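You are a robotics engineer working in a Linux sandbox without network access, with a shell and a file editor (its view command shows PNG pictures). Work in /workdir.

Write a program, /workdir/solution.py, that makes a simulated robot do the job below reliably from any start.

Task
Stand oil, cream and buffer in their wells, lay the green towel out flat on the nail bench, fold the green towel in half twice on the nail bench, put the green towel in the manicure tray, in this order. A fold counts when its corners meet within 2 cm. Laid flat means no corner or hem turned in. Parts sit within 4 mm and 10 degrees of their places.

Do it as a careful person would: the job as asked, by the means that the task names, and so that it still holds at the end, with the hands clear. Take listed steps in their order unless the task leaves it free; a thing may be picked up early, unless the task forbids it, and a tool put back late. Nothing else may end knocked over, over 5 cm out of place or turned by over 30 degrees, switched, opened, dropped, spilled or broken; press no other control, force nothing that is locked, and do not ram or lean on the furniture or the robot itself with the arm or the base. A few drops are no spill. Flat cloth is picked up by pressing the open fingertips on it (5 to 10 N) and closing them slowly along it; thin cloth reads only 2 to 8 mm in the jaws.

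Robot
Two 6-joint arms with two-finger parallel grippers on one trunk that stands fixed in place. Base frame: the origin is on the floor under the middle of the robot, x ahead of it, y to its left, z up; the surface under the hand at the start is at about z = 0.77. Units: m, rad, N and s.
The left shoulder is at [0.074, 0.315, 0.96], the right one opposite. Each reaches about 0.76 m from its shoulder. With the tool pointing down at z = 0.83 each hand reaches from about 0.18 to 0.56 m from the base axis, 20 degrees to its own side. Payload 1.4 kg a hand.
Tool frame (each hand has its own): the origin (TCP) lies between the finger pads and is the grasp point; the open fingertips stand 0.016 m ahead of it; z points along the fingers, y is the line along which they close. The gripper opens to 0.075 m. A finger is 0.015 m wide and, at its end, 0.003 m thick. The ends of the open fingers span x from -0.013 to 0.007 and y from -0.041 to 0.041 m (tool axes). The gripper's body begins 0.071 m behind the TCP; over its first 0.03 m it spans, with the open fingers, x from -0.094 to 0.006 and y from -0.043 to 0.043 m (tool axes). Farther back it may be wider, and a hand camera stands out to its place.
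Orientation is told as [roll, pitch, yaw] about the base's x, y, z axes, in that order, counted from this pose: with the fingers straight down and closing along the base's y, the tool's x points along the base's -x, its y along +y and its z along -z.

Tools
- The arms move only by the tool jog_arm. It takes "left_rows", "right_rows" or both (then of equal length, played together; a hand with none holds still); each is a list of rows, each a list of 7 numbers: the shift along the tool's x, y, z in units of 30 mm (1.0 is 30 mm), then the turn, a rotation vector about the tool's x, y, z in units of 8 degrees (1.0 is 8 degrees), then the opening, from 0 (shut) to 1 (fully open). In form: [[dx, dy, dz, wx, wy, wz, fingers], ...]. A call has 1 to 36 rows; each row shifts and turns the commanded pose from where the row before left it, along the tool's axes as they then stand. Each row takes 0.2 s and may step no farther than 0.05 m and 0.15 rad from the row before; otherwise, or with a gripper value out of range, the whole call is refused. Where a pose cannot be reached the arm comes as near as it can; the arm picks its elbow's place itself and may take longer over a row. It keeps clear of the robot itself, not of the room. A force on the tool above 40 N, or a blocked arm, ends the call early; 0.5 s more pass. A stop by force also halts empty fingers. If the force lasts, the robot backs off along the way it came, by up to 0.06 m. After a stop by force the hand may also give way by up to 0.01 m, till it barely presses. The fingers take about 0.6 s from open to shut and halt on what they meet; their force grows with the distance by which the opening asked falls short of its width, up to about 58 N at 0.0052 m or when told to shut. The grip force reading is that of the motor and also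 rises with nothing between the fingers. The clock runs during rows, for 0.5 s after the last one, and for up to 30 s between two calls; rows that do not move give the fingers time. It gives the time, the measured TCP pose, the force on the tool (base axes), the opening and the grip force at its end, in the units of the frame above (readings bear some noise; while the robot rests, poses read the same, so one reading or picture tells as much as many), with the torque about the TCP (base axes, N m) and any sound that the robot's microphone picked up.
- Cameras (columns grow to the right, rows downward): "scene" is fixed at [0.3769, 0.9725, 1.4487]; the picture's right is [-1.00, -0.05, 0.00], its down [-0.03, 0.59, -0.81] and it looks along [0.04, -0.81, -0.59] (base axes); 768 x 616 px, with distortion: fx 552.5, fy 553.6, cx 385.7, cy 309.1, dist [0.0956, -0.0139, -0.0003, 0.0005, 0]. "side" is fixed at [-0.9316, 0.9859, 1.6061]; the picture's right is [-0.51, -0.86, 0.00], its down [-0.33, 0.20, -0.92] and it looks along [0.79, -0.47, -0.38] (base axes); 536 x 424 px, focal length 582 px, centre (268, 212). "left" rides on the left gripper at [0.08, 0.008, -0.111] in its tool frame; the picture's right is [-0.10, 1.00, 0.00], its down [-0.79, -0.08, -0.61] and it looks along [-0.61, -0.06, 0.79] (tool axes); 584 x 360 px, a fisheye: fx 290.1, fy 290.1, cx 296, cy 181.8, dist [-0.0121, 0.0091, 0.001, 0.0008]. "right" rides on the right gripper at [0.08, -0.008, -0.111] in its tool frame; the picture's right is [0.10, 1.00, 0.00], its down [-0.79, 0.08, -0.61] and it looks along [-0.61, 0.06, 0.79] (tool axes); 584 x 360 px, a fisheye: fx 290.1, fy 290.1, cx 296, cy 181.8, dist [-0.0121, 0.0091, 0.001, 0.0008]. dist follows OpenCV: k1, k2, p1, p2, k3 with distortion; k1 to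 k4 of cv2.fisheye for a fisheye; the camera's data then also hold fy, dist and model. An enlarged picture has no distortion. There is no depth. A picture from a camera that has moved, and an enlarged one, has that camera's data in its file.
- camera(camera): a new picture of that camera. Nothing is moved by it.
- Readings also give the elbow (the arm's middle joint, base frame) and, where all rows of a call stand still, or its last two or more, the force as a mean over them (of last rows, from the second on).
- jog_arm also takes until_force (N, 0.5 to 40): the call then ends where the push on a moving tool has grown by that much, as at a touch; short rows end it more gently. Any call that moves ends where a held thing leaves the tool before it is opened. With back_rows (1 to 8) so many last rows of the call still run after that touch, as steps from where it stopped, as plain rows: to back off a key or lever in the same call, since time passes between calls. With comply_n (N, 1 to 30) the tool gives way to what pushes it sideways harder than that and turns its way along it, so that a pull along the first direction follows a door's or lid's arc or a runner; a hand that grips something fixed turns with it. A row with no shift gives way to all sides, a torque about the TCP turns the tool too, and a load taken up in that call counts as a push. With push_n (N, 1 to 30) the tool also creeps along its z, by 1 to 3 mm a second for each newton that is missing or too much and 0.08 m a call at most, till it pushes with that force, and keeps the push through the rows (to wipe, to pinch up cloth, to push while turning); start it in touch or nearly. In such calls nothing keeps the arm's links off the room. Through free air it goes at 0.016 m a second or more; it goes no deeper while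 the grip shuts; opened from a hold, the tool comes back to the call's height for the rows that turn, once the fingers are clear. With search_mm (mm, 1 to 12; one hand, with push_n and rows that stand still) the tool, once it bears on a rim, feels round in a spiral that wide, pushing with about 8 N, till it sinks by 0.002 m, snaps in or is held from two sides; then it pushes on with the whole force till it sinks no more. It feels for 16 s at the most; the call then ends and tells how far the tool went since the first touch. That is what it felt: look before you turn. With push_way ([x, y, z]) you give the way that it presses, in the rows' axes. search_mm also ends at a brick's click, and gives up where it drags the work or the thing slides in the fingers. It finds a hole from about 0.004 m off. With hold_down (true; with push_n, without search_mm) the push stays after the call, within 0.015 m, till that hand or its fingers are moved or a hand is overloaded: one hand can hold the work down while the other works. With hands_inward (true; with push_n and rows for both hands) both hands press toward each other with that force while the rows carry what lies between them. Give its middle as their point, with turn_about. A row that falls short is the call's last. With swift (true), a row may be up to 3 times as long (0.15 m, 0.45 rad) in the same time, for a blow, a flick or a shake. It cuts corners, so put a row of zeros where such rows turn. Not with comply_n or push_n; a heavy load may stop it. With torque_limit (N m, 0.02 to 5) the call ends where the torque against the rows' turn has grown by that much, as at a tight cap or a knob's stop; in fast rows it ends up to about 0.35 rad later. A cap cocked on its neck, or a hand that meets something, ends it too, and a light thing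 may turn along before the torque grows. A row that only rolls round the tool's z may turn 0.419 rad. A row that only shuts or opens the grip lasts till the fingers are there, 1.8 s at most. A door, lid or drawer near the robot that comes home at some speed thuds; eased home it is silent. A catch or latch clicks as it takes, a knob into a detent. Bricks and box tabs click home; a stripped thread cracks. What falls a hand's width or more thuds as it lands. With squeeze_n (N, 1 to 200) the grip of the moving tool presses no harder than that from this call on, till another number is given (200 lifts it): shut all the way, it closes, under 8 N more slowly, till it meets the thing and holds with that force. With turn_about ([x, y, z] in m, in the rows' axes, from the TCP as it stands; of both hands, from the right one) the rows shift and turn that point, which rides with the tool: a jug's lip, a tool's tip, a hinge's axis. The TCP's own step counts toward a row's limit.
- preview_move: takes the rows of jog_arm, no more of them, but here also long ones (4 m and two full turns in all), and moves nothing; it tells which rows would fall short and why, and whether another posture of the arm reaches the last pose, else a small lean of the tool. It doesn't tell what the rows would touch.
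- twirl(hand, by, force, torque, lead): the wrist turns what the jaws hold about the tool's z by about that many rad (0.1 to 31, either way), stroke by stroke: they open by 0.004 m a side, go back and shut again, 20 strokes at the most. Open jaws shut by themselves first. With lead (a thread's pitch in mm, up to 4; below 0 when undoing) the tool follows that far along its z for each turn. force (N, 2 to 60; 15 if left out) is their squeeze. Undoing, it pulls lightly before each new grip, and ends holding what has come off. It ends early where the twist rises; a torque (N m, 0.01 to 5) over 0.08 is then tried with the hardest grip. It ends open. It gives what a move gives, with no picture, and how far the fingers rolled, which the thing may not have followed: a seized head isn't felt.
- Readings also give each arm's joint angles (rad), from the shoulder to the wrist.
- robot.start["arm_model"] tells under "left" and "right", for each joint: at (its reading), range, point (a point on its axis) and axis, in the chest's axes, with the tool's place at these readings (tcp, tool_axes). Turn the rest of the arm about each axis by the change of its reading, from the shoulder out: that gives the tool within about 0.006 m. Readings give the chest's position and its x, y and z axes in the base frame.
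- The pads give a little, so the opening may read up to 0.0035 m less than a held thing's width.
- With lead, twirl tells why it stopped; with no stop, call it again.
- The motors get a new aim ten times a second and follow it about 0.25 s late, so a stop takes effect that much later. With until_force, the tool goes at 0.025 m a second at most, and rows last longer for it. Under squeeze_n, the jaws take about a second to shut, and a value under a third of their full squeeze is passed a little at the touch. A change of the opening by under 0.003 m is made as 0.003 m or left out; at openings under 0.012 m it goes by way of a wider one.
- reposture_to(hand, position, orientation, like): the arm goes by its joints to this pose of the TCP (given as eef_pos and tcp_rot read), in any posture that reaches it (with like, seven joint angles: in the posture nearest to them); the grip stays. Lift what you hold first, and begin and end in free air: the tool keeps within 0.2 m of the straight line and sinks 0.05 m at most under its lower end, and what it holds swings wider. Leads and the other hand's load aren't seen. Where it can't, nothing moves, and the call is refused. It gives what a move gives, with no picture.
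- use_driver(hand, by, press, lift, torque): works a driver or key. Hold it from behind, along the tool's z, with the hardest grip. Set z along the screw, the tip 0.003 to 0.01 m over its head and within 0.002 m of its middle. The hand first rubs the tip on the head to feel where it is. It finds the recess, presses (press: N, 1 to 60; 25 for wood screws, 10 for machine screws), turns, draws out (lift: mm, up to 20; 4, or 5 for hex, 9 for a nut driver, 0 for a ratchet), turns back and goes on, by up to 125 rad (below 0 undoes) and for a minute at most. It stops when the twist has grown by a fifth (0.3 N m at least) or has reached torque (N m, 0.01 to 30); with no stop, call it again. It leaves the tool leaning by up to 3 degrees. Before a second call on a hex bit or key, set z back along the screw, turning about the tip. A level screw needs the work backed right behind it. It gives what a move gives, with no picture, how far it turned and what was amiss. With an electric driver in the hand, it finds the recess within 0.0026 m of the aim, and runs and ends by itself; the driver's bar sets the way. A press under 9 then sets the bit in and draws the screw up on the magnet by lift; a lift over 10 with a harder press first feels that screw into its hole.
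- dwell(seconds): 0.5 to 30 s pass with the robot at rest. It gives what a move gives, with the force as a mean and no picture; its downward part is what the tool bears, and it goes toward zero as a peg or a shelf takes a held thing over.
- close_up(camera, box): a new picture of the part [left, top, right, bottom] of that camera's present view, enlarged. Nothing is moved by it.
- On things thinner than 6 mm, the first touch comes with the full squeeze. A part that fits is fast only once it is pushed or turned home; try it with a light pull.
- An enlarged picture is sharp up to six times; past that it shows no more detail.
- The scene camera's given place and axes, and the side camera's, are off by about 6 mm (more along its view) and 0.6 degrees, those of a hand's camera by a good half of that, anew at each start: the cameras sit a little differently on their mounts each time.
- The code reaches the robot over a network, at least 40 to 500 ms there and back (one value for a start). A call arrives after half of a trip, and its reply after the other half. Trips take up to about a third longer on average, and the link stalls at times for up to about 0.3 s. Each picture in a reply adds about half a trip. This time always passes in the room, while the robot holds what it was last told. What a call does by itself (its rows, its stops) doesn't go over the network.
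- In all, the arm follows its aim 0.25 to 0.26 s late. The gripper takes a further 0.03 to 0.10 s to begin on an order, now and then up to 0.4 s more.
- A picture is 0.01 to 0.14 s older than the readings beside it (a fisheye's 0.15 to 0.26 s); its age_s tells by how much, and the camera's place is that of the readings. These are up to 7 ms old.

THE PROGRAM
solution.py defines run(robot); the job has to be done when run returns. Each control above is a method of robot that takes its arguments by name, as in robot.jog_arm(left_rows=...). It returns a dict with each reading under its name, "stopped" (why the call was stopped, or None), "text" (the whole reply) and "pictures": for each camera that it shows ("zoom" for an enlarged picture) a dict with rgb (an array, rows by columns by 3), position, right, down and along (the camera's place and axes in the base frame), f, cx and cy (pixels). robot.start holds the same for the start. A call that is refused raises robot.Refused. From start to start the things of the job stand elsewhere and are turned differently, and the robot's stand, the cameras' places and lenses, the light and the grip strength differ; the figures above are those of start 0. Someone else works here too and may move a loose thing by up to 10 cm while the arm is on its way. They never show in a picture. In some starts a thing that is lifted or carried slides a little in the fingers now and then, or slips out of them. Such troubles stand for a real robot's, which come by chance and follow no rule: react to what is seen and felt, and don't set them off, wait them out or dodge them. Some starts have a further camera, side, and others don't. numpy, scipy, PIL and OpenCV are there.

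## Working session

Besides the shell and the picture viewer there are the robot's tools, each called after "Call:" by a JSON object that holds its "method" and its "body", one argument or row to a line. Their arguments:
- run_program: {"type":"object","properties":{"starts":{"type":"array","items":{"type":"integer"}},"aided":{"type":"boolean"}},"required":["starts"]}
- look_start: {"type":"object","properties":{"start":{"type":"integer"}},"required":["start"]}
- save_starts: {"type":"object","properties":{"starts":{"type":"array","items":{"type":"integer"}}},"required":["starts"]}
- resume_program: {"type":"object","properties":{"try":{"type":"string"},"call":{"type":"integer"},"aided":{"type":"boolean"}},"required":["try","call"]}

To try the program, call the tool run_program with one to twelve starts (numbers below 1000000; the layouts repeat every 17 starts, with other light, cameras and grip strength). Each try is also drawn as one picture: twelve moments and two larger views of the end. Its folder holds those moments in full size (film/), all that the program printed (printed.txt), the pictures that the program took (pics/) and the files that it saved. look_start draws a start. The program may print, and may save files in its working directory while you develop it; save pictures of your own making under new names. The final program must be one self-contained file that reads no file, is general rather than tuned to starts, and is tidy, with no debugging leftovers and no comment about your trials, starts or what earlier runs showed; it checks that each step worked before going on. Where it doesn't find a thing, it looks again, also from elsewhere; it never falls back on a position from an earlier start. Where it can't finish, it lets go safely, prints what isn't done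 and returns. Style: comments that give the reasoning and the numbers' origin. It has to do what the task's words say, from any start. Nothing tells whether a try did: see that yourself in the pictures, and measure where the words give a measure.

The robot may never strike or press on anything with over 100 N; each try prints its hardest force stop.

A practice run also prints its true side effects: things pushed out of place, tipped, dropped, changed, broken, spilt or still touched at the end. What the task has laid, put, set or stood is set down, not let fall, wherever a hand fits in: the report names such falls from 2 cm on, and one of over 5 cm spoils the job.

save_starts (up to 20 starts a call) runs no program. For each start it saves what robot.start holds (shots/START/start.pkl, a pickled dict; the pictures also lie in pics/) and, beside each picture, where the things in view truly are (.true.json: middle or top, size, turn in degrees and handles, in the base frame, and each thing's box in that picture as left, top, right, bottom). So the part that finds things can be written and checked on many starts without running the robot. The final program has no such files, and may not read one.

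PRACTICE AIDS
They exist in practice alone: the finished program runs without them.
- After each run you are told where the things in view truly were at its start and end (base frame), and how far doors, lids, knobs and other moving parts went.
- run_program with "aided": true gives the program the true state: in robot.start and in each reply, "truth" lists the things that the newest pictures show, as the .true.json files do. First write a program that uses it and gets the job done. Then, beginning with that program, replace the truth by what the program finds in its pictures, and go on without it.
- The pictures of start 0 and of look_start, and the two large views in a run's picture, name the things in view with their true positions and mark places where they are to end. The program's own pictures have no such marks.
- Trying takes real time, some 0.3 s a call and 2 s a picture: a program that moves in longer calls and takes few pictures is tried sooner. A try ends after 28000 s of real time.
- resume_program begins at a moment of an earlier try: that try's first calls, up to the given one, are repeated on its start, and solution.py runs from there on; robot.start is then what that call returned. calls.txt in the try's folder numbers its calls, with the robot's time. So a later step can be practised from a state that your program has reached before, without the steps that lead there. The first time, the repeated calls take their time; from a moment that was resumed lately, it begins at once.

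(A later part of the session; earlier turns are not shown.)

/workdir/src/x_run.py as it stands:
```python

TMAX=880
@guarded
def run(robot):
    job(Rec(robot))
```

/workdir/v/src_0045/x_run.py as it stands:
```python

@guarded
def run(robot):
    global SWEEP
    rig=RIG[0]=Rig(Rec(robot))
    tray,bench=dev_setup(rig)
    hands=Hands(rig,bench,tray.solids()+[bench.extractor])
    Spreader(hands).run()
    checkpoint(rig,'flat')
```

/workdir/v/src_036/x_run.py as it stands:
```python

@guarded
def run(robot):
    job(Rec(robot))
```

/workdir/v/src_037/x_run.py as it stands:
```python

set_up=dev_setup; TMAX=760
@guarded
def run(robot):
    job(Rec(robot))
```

```bash
cd /workdir && ls src && wc -l src/* && cat build.sh
```

```text
a_head.py
b_arm.py
c_rig.py
d_view.py
e_tray.py
f_cal.py
g_bench.py
g_items.py
h_cloth.py
i_pinch.py
j_spread.py
k_fold.py
m_main.py
x_arm.py
x_dev.py
x_exp.py
x_f1.py
x_f2.py
x_f3.py
x_f4.py
x_f5.py
x_fr.py
x_lib.py
x_none.py
x_p1.py
x_pv.py
x_run.py
x_vis.py
    77 src/a_head.py
   225 src/b_arm.py
   186 src/c_rig.py
   115 src/d_view.py
   170 src/e_tray.py
   116 src/f_cal.py
    37 src/g_bench.py
   327 src/g_items.py
   164 src/h_cloth.py
   275 src/i_pinch.py
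   222 src/j_spread.py
   242 src/k_fold.py
    44 src/m_main.py
    20 src/x_arm.py
   131 src/x_dev.py
    39 src/x_exp.py
    76 src/x_f1.py
    65 src/x_f2.py
    80 src/x_f3.py
    73 src/x_f4.py
    39 src/x_f5.py
    19 src/x_fr.py
    52 src/x_lib.py
     0 src/x_none.py
    12 src/x_p1.py
    38 src/x_pv.py
     5 src/x_run.py
    77 src/x_vis.py
  2926 total
#!/bin/bash
cd /workdir; cat src/[a-w]_*.py src/x_dev.py ${@:-src/x_run.py} > solution.py; python3 -m py_compile solution.py && date
```

```bash
cd /workdir && cat src/a_head.py src/b_arm.py src/c_rig.py
```

```text
"""Stand oil, cream and buffer in their wells; lay the green towel flat, fold it twice, put it in the tray."""
import copy
import itertools

import cv2
import numpy as np
from scipy import ndimage
from scipy.optimize import least_squares
from scipy.spatial.transform import Rotation

BENCH_Z = 0.77      # the task's height of the bench; the calibration makes it exact
UP = np.array([0.0, 0.0, 1.0])
DOWN = np.diag([-1.0, 1.0, -1.0])   # the tool's axes at roll = pitch = yaw = 0
TIP = np.array([0.0, 0.0, 0.016])   # the fingertips, in the tool's axes
HANDS = ("left", "right")


class Trouble(Exception):
    """A step cannot be completed."""


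class Lost(Trouble):
    """A thing is not where it should be, or no longer in the fingers: the step has to start afresh."""


def unit(v):
    v = np.asarray(v, float)
    return v / (np.linalg.norm(v, axis=-1, keepdims=True) + 1e-12)


def wrap(angle, period=2 * np.pi):
    return (angle + period / 2) % period - period / 2


def rot_x(a):
    c, s = np.cos(a), np.sin(a)
    return np.array([[1, 0, 0], [0, c, -s], [0, s, c]])


def rot_y(a):
    c, s = np.cos(a), np.sin(a)
    return np.array([[c, 0, s], [0, 1, 0], [-s, 0, c]])


def rot_z(a):
    c, s = np.cos(a), np.sin(a)
    return np.array([[c, -s, 0], [s, c, 0], [0, 0, 1]])


def rot_vec(w):
    return Rotation.from_rotvec(w).as_matrix()


def vec_of(R):
    return Rotation.from_matrix(R).as_rotvec()


def aim(yaw=0.0, lean=0.0, roll=0.0):
    """Tool axes: rolled about the fingers' own line, leant away from the camera's side, then yawed."""
    return rot_z(yaw) @ rot_y(-lean) @ rot_z(roll) @ DOWN


def at(xy, z):
    return np.array([xy[0], xy[1], z], float)


def heading(v):
    return np.arctan2(v[1], v[0])


def way(angle):
    return np.array([np.cos(angle), np.sin(angle)])


def dist(a, b):
    return float(np.linalg.norm(np.asarray(a, float) - np.asarray(b, float)))


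# ---------------------------------------------------------------------------------------------- arms

class Chain:
    """Closed-form kinematics of one arm, with its sizes taken from the robot's own arm model.

    The joints are a turret, three parallel pitch joints, a side tilt and a roll whose axis meets the tilt's.
    Angles count from: arm plane ahead, upper arm upright, each link in line with the one before it.
    """

    USED = [0, 1, 3, 4, 5, 6]   # the model lists a seventh joint that does not move

    def __init__(self, model, chest):
        point = np.array(model["point"])[self.USED] + chest
        axis = unit(np.array(model["axis"])[self.USED])
        tcp, R = np.array(model["tcp"]) + chest, np.array(model["tool_axes"]).T
        wrist = point[5] + axis[5] * np.dot(point[4] - point[5], axis[5])
        self.base = at(point[0], point[1][2])
        self.ahead = dist(point[1][:2], point[0][:2])
        self.links = [dist(point[1], point[2]), dist(point[2], point[3]), dist(point[3], wrist)]
        self.tcp = R.T @ (tcp - wrist)
        q = self.solve(tcp, R)
        self.sign = np.sign(np.sum(self.jacobian(q)[3:].T * axis, axis=1))
        self.zero = q - self.sign * np.array(model["at"])[self.USED]
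        self.low, self.high = np.sort(self.sign[:, None] * np.array(model["range"])[self.USED]
                                      + self.zero[:, None], axis=1).T

    def angles(self, readings):
        return self.sign * np.array(readings)[self.USED] + self.zero

    def frames(self, q):
        """The joints' points from the turret to the wrist, and the axes of the last link and of the tool."""
        turret = rot_z(q[0])
        points = [self.base, self.base + turret[:, 0] * self.ahead]
        for length, pitch in zip(self.links, np.cumsum(q[1:4])):
            link = turret @ rot_y(pitch)
            points.append(points[-1] + link[:, 2] * length)
        return points, link, link @ rot_x(q[4]) @ rot_z(q[5])

    def pose(self, q):
        points, _, R = self.frames(q)
        return points[-1] + R @ self.tcp, R

    def jacobian(self, q):
        points, link, R = self.frames(q)
        axes = np.array([UP, link[:, 1], link[:, 1], link[:, 1], link[:, 0], R[:, 2]])
        levers = points[-1] + R @ self.tcp - np.array(points + points[-1:])
        return np.vstack([np.cross(axes, levers).T, axes.T])

    def solve(self, p, R):
        """Elbow-up angles for a pose; beyond the reach the elbow's angle comes out negative."""
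        wrist = p - R @ self.tcp - self.base
        turret = heading(wrist)
        M = rot_z(-turret) @ R
        pitch = np.arctan2(M[0, 2], M[2, 2]) % (2 * np.pi)
        N = rot_y(-pitch) @ M
        a, b, c = self.links
        x = np.hypot(wrist[0], wrist[1]) - self.ahead - c * np.sin(pitch)
        z = wrist[2] - c * np.cos(pitch)
        cos_elbow = (x * x + z * z - a * a - b * b) / (2 * a * b)
        elbow = np.arccos(max(cos_elbow, -1.0)) if cos_elbow <= 1 else 1 - cos_elbow
        shoulder = np.arctan2(x, z) - np.arctan2(b * np.sin(elbow), a + b * np.cos(elbow))
        return np.array([turret, shoulder, elbow, wrap(pitch - shoulder - elbow),
                         np.arctan2(-N[1, 2], N[2, 2]), np.arctan2(-N[0, 1], N[0, 0])])


def hand_blocks(gap):
    """Corners (tool axes) of convex blocks round each finger, the body, the wrist and the camera.

    Sizes are the task's, with the fingers' taper and the camera's box taken from pictures.
    """
    finger = np.array([[0.007, 0, 0.016], [-0.013, 0, 0.016], [0.007, 0.004, 0.016], [-0.013, 0.004, 0.016],
                       [0, 0, -0.071], [-0.085, 0, -0.071], [-0.005, 0.03, -0.06], [-0.08, 0.03, -0.06]])
    boxes = [((0.006, -0.094), (-0.046, 0.046), (-0.071, -0.101)), ((-0.008, -0.08), (-0.036, 0.036), (-0.101, -0.2)),
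             ((0.07, 0.092), (-0.018, 0.018), (-0.101, -0.123)), ((0.0, 0.07), (-0.012, 0.012), (-0.11, -0.125))]
    return ([(finger + [0, gap / 2, 0]) * [1, side, 1] for side in (-1, 1)]
            + [np.array(list(itertools.product(*box))) for box in boxes])


def hand_points(p, R, gap):
    """Points, a centimetre apart at the most, on all edges and diagonals of the hand's blocks."""
    first, second = np.triu_indices(8, 1)
    t = np.linspace(0, 1, 11)[:, None, None]
    return p + np.vstack([(t * b[first] + (1 - t) * b[second]).reshape(-1, 3) for b in hand_blocks(gap)]) @ R.T


class Solid:
    """An upright obstacle: a rectangle of these half sides, rounded out by a radius, up to a top."""

    def __init__(self, xy, top, half=(0.0, 0.0), yaw=0.0, radius=0.0):
        self.xy, self.top, self.half, self.R, self.radius = np.array(xy[:2]), top, half, rot_z(yaw)[:2, :2], radius

    def distance(self, points):
        beside = np.maximum(abs((points[:, :2] - self.xy) @ self.R) - self.half, 0)
        return np.maximum(np.hypot(*beside.T) - self.radius, points[:, 2] - self.top).min()


def clearance(points, solids):
    return min((solid.distance(points) for solid in solids), default=1.0)


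HAND = np.vstack(hand_blocks(0.075))
# The wrist's motor, from the wrist's point and in the last link's axes, as measured in pictures of the arm.
MOTOR = np.array(list(itertools.product((-0.105, 0.035), (-0.036, 0.036), (-0.04, 0.04))))


class Arm:
    """One arm: what it reads, where it truly is, and what it was last told.

    The readings differ from the truth by an offset in each joint and a shift of the whole arm, both found by
    calibrate(). Friction makes each joint rest a little behind its command, on the side it came from.
    """

    PLAY = np.array([5, 17, 18, 14, 12, 11]) * 1e-3     # rad: measured lag of each joint behind its command
    SAG = np.array([0, 2, -5, 2, 0, 0]) * 1e-3          # rad: the part of that lag that gravity gives
    MARGIN = np.array([0.1, 0.1, 0.1, 0.05, 0.1, 0.06])  # rad kept from the joints' ends, room for the lead
    STRAIGHT = 0.25                                     # rad: a straighter elbow is too near the singularity

    def __init__(self, name, start):
        self.name = name
        self.side = 1 if name == "left" else -1
        self.chain = Chain(start["arm_model"][name], np.array(start["chest position"]))
        self.offset, self.shift = np.zeros(6), np.zeros(3)
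        self.mount_turn, self.mount_shift = np.zeros(3), np.zeros(3)
        self.fence = np.array([9.0, 9.0])   # the near right corner (x, y) of the ground that the mirror takes
        self.sides = np.zeros(6)            # the side of its play on which each joint's command lies
        self.read(start)
        self.command = self.q.copy()
        self.grip = min(self.gap / 0.075, 1.0)

    def read(self, reply):
        self.reading = (np.array(reply[self.name + "_eef_pos"]),
                        Rotation.from_euler("xyz", reply[self.name + "_tcp_rot"]).as_matrix() @ DOWN)
        self.q = self.chain.angles(reply[self.name + "_joint angles"])
        p, R = self.chain.pose(self.q)
        # The pose is read with more digits than the angles, so it refines them.
        miss = np.r_[self.reading[0] - p, 0.2 * vec_of(self.reading[1] @ R.T)]
        J = self.chain.jacobian(self.q) * np.array([1, 1, 1, 0.2, 0.2, 0.2])[:, None]
        self.q = self.q + np.linalg.solve(J.T @ J + 0.002 * np.eye(6), J.T @ miss)
        self.gap = reply[self.name + "_opening"]
        self.force = np.array(reply[self.name + "_contact_force"])

    def pose(self, q=None):
        """The true pose of the TCP."""
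        p, R = self.chain.pose((self.q if q is None else q) + self.offset)
        return p + self.shift, R

    def solve(self, p, R):
        """The readings at which the TCP truly has this pose."""
        return self.chain.solve(np.asarray(p) - self.shift, R) - self.offset

    def trespass(self, q):
        """How far the hand or the wrist reaches over the fence, whose side slants so that paths can round it."""
        points, link, R = self.chain.frames(q + self.offset)
        body = points[-1] + self.shift + np.vstack([(self.chain.tcp + HAND) @ R.T, MOTOR @ link.T])
        return np.max(body[:, 0] - self.fence[0] - 2 * np.maximum(self.fence[1] - body[:, 1], 0))

    def room(self, p, R):
        """How far (rad) the pose keeps from the joints' limits and the fence; negative if it is not to be had."""
        q = self.solve(p, R)
        joints = min(np.min(q - self.chain.low - self.MARGIN), np.min(self.chain.high - self.MARGIN - q),
                     q[2] - self.STRAIGHT)
        return joints if joints < 0 else min(joints, -5 * self.trespass(q))

    def outward(self, p):
        """The heading from the turret to a point: the yaw at which the arm reaches farthest."""
        return heading(np.asarray(p)[:2] - self.chain.base[:2])

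    def least_lean(self, p, yaw, least=0.0, most=1.6):
        """The smallest lean at which the tool reaches p with this yaw, or None."""
        for lean in np.arange(least, most + 1e-6, 0.025):
            if self.room(p, aim(yaw, lean)) > 0.02:
                return lean
        return None

    def tool_at(self, tip, yaw, least=0.0):
        """Axes that bring the fingertips to a place, as upright as may be; the yaw gives way if it must."""
        out = self.outward(tip)
        for share in (1, 0.8, 0.6, 0.4, 0.2, 0):
            for lean in np.arange(least, 1.6, 0.025):
                R = aim(out + share * wrap(yaw - out), lean)
                # Leant far over, the camera hangs lower than the fingertips.
                if self.room(tip - R @ TIP, R) > 0.02 and tip[2] + (R @ [0.092, 0, -0.117])[2] > BENCH_Z + 0.012:
                    return R
        raise Lost("a place is out of the %s arm's reach" % self.name)

    def view_of(self, xy, yaw):
        """A pose from which the hand's camera sees a place on the bench from 0.3 m above it."""
        for lean, ahead in itertools.product(np.arange(0, 1.0, 0.05), (0.36, 0.2)):
            R = aim(yaw, lean)
            # Up to 0.55 rad ahead of the fingers' own line, nothing of the hand is in the camera's way.
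            p = at(xy[:2] - way(yaw) * 0.3 * np.tan(lean + ahead), BENCH_Z + 0.3) - R @ [0.08, 0, -0.111]
            if self.room(p, R) > 0.02:
                return p, R
        raise Lost("the %s hand cannot look there" % self.name)

    def yaw(self):
        return heading(self.pose()[1][:, 1]) - np.pi / 2

    def lean(self):
        return np.arccos(np.clip(-self.pose()[1][2, 2], -1, 1))

    def tip(self):
        p, R = self.pose()
        return p + R @ TIP

    def lead(self, path):
        """Commands for a path of angles: each joint is told to run ahead by its play, the way it moves."""
        ahead = np.clip(self.command - self.q - self.SAG, -1.4 * self.PLAY, 1.4 * self.PLAY)
        before, commands = self.q, []
        for q in path:
            step = q - before
            goal = np.sign(step) * np.maximum(0.85 * self.PLAY, np.sign(step) * ahead)
            ahead = ahead + np.clip(goal - ahead, -8 * abs(step), 8 * abs(step))
            commands.append(self.limited(q + ahead + self.SAG))
            before = q
        return commands

    def limited(self, q):
        return np.clip(q, np.maximum(self.chain.low + 0.015, [-9, -9, 0.12, -9, -9, -9]), self.chain.high - 0.015)

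    def row(self, q0, q1, grip):
        (p0, R0), (p1, R1) = self.chain.pose(q0), self.chain.pose(q1)
        return [*(R0.T @ (p1 - p0) / 0.03).tolist(), *(np.degrees(vec_of(R0.T @ R1)) / 8).tolist(), float(grip)]


class Rig:
    """Both arms and the cameras, in true base coordinates."""

    ROW_TIME = 0.2

    def __init__(self, robot):
        self.robot = robot
        self.left, self.right = self.arms = [Arm(name, robot.start) for name in HANDS]
        self.scene_turn, self.scene_shift = np.zeros(3), np.zeros(3)
        self.scene_frame = View(robot.start["pictures"]["scene"])
        self.reply = robot.start

    def other(self, arm):
        return self.right if arm is self.left else self.left

    def take(self, reply):
        self.reply = reply
        for arm in self.arms:
            arm.read(reply)

    def play(self, commands, grips=None, **options):
        """Send joint commands, one per row. Returns None, or why the call ended early."""
        count = max(len(c) for c in commands.values())
        plan = {arm: [arm.command] + list(c) + [c[-1]] * (count - len(c)) for arm, c in commands.items()}
        rows = {arm: [] for arm in plan}
        ends = []
        for k in range(count):
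            # A row may be 0.05 m and 0.15 rad long; both hands' rows are split alike to stay in step.
            whole = [arm.row(qs[k], qs[k + 1], 0) for arm, qs in plan.items()]
            parts = int(max(max(np.linalg.norm(r[:3]) * 0.03 / 0.047, np.linalg.norm(r[3:6]) * 8 / 8.2)
                            for r in whole)) + 1
            for part in range(parts):
                ends.append({arm: qs[k] + (qs[k + 1] - qs[k]) * (part + 1) / parts for arm, qs in plan.items()})
                for arm, qs in plan.items():
                    grip = grips[arm][k] if grips and arm in grips else arm.grip
                    rows[arm].append(arm.row(qs[k] + (qs[k + 1] - qs[k]) * part / parts, ends[-1][arm], grip))
        for first in range(0, len(ends), 36):
            last = min(first + 36, len(ends))
            self.take(self.robot.jog_arm(**{arm.name + "_rows": r[first:last] for arm, r in rows.items()}, **options))
            short = [value for key, value in self.reply.items() if "out of reach" in key]
            for arm in plan:
                arm.command, arm.grip = ends[last - 1][arm], rows[arm][last - 1][6]
            if self.reply["stopped"] or short:
                # The robot has put the command back to about where the tool is.
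                for arm in plan:
                    arm.command = arm.q + arm.SAG
                log("stopped:", self.reply["stopped"] or short)
                return self.reply["stopped"] or short[0]
        return None

    def follow(self, paths, rest=1, free=True, **options):
        """Run paths of joint angles, one set per row, with the lead that cancels friction."""
        commands = {arm: arm.lead(list(path) + [path[-1]] * rest) for arm, path in paths.items()}
        before = {arm: arm.q for arm in paths}
        stopped = self.play(commands, **options)
        if free and not stopped:
            for arm, path in paths.items():
                # A joint that ended in a clear move rests one play behind its command. That tells where the
                # command really is, which stops and pushes change without saying by how much.
                step = path[-1] - ([before[arm]] + list(path))[max(len(path) - 3, 0)]
                likely = arm.q + arm.SAG + np.sign(step) * arm.PLAY
                arm.command = arm.command + 0.6 * (abs(step) > 0.02) * (likely - arm.command)
                arm.sides = np.clip((arm.command - arm.q - arm.SAG) / arm.PLAY, -1, 1)
        return stopped

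    def move(self, goals, speed=0.2, joints=False, **options):
        """Move to a pose (position, axes), or through a list of poses, for each arm in goals, in step."""
        goals = {arm: [arm.pose()] + (goal if isinstance(goal, list) else [goal]) for arm, goal in goals.items()}
        legs = max(len(g) for g in goals.values()) - 1
        goals = {arm: g + [g[-1]] * (legs + 1 - len(g)) for arm, g in goals.items()}
        lengths = [max(max(dist(g[k][0], g[k + 1][0]), 0.3 * np.linalg.norm(vec_of(g[k][1].T @ g[k + 1][1])))
                       for g in goals.values()) + 1e-6 for k in range(legs)]
        marks = np.r_[0, np.cumsum(lengths)]
        count = int(np.ceil(marks[-1] / (speed * self.ROW_TIME)))
        paths = {arm: [] for arm in goals}
        for s in np.interp(np.linspace(0, marks[-1], count + 1)[1:], marks, np.arange(legs + 1)):
            k = min(int(s), legs - 1)
            for arm, g in goals.items():
                (p0, R0), (p1, R1), t = g[k], g[k + 1], s - k
                if joints:
                    q = (1 - t) * arm.solve(p0, R0) + t * arm.solve(p1, R1)
                else:
                    q = arm.solve((1 - t) * np.asarray(p0) + t * np.asarray(p1), R0 @ rot_vec(t * vec_of(R0.T @ R1)))
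                over = arm.trespass(q)
                if over > 0:
                    p, R = arm.pose(q)
                    q = arm.solve(p - [over, 0, 0], R)
                paths[arm].append(q)
        for arm, path in paths.items():
            beyond = max(np.abs(arm.limited(q) - q).max() for q in path)
            if beyond > 0.06:
                raise Lost("a pose is out of the %s arm's reach" % arm.name)
            paths[arm] = [arm.limited(q) for q in path]
        return self.follow(paths, **options)

    def settle(self, goals, within=0.002, tries=4):
        """Repeat small corrections until each tool is within this distance of its goal; a degree counts as 1 mm."""
        for _ in range(tries):
            off = {arm: (p, R) for arm, (p, R) in goals.items()
                   if max(dist(arm.pose()[0], p), 0.057 * np.linalg.norm(vec_of(arm.pose()[1].T @ R))) > within}
            if not off or self.move(off, speed=0.1):
                return

    def inch(self, arm, steps):
        """Urge some joints on by a few mrad and let the others rest. Joints stick and slip, so this has to be repeated."""
        sides = np.sign(steps)
        self.play({arm: [arm.command + 0.6 * arm.PLAY * (sides - arm.sides) + steps] * 2})
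        arm.sides = sides

    def fingers(self, openings, rows=1, **options):
        """Set the fingers (1 is fully open) over so many rows, without moving."""
        return self.play({arm: [arm.command] * rows for arm in openings},
                         {arm: np.linspace(arm.grip, to, rows + 1)[1:] for arm, to in openings.items()}, **options)

    def park(self, *arms):
        """Swing the arms out to the sides, behind the bench's front edge, where they hide nothing."""
        goals = {}
        for arm in arms or self.arms:
            goal = np.array([0.2, 0.53 * arm.side, 1.02]), aim(0.9 * arm.side, 0.25)
            if dist(arm.pose()[0], goal[0]) > 0.03:
                goals[arm] = goal
        if goals:
            self.travel(goals)

    def travel(self, goals, height=0.94, **options):
        """Go to far poses by way of a height that clears everything on the bench in front of the mirror."""
        paths = {}
        for arm, (p1, R1) in goals.items():
            p0, R0 = arm.pose()
            paths[arm] = [self.raised(arm, p0, R0, height), self.raised(arm, p1, R1, height), (p1, R1)]
        return self.move(paths, joints=True, speed=0.22, **options)

    @staticmethod
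    def raised(arm, p, R, height):
        """The pose lifted to a height; leant outward and drawn in as far as the arm needs to get there."""
        if p[2] >= height:
            return p, R
        out = at(unit((p - arm.chain.base)[:2]), 0)
        for more in np.linspace(0, 1, 21):
            for back in np.linspace(0, 0.1 * more, 3):
                pose = at(p, height) - back * out, rot_vec(more * np.cross(out, UP)) @ R
                if arm.room(*pose) > 0:
                    return pose
        return p, R

    def look(self, arm=None, at_points=None):
        """A picture from an arm's camera or the scene camera, enlarged to these points if some are given."""
        name = arm.name if arm else "scene"
        if at_points is None:
            picture = self.robot.camera(camera=name)["pictures"][name]
        else:
            frame = self.placed(self.scene_frame.copy(), None) if arm is None else self.hand_frame(arm)
            uv, size = frame.project(at_points), np.array(frame.rgb.shape[1::-1])
            low, high = np.clip(uv.min(0), 0, size - 60), np.clip(uv.max(0), 60, size)
            box = [int(low[0]), int(low[1]), int(high[0]), int(high[1])]
            picture = self.robot.close_up(camera=name, box=box)["pictures"]["zoom"]
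        return self.placed(View(picture), arm)

    def hand_frame(self, arm):
        """The view that the arm's camera has now, without taking a picture."""
        start = self.robot.start
        view = View(start["pictures"][arm.name])
        p, R = Arm(arm.name, start).reading
        view.p, view.R = arm.reading[0] + arm.reading[1] @ R.T @ (view.p - p), arm.reading[1] @ R.T @ view.R
        return self.placed(view, arm)

    def placed(self, view, arm):
        """Put a picture's camera where the calibration says it truly is."""
        view.arm = arm
        if arm is None:
            view.given = view.p, view.R
        else:
            p, R = arm.reading
            view.q, view.given = arm.q, (R.T @ (view.p - p), R.T @ view.R)
        view.p, view.R = self.camera_pose(view)
        view.hands = [(a.pose(), a.gap) for a in self.arms]
        return view

    def camera_pose(self, view):
        p, R = view.given
        if view.arm is None:
            return p + self.scene_shift, rot_vec(self.scene_turn) @ R
        tcp, axes = view.arm.pose(view.q)
        return tcp + axes @ (p + view.arm.mount_shift), axes @ rot_vec(view.arm.mount_turn) @ R
```

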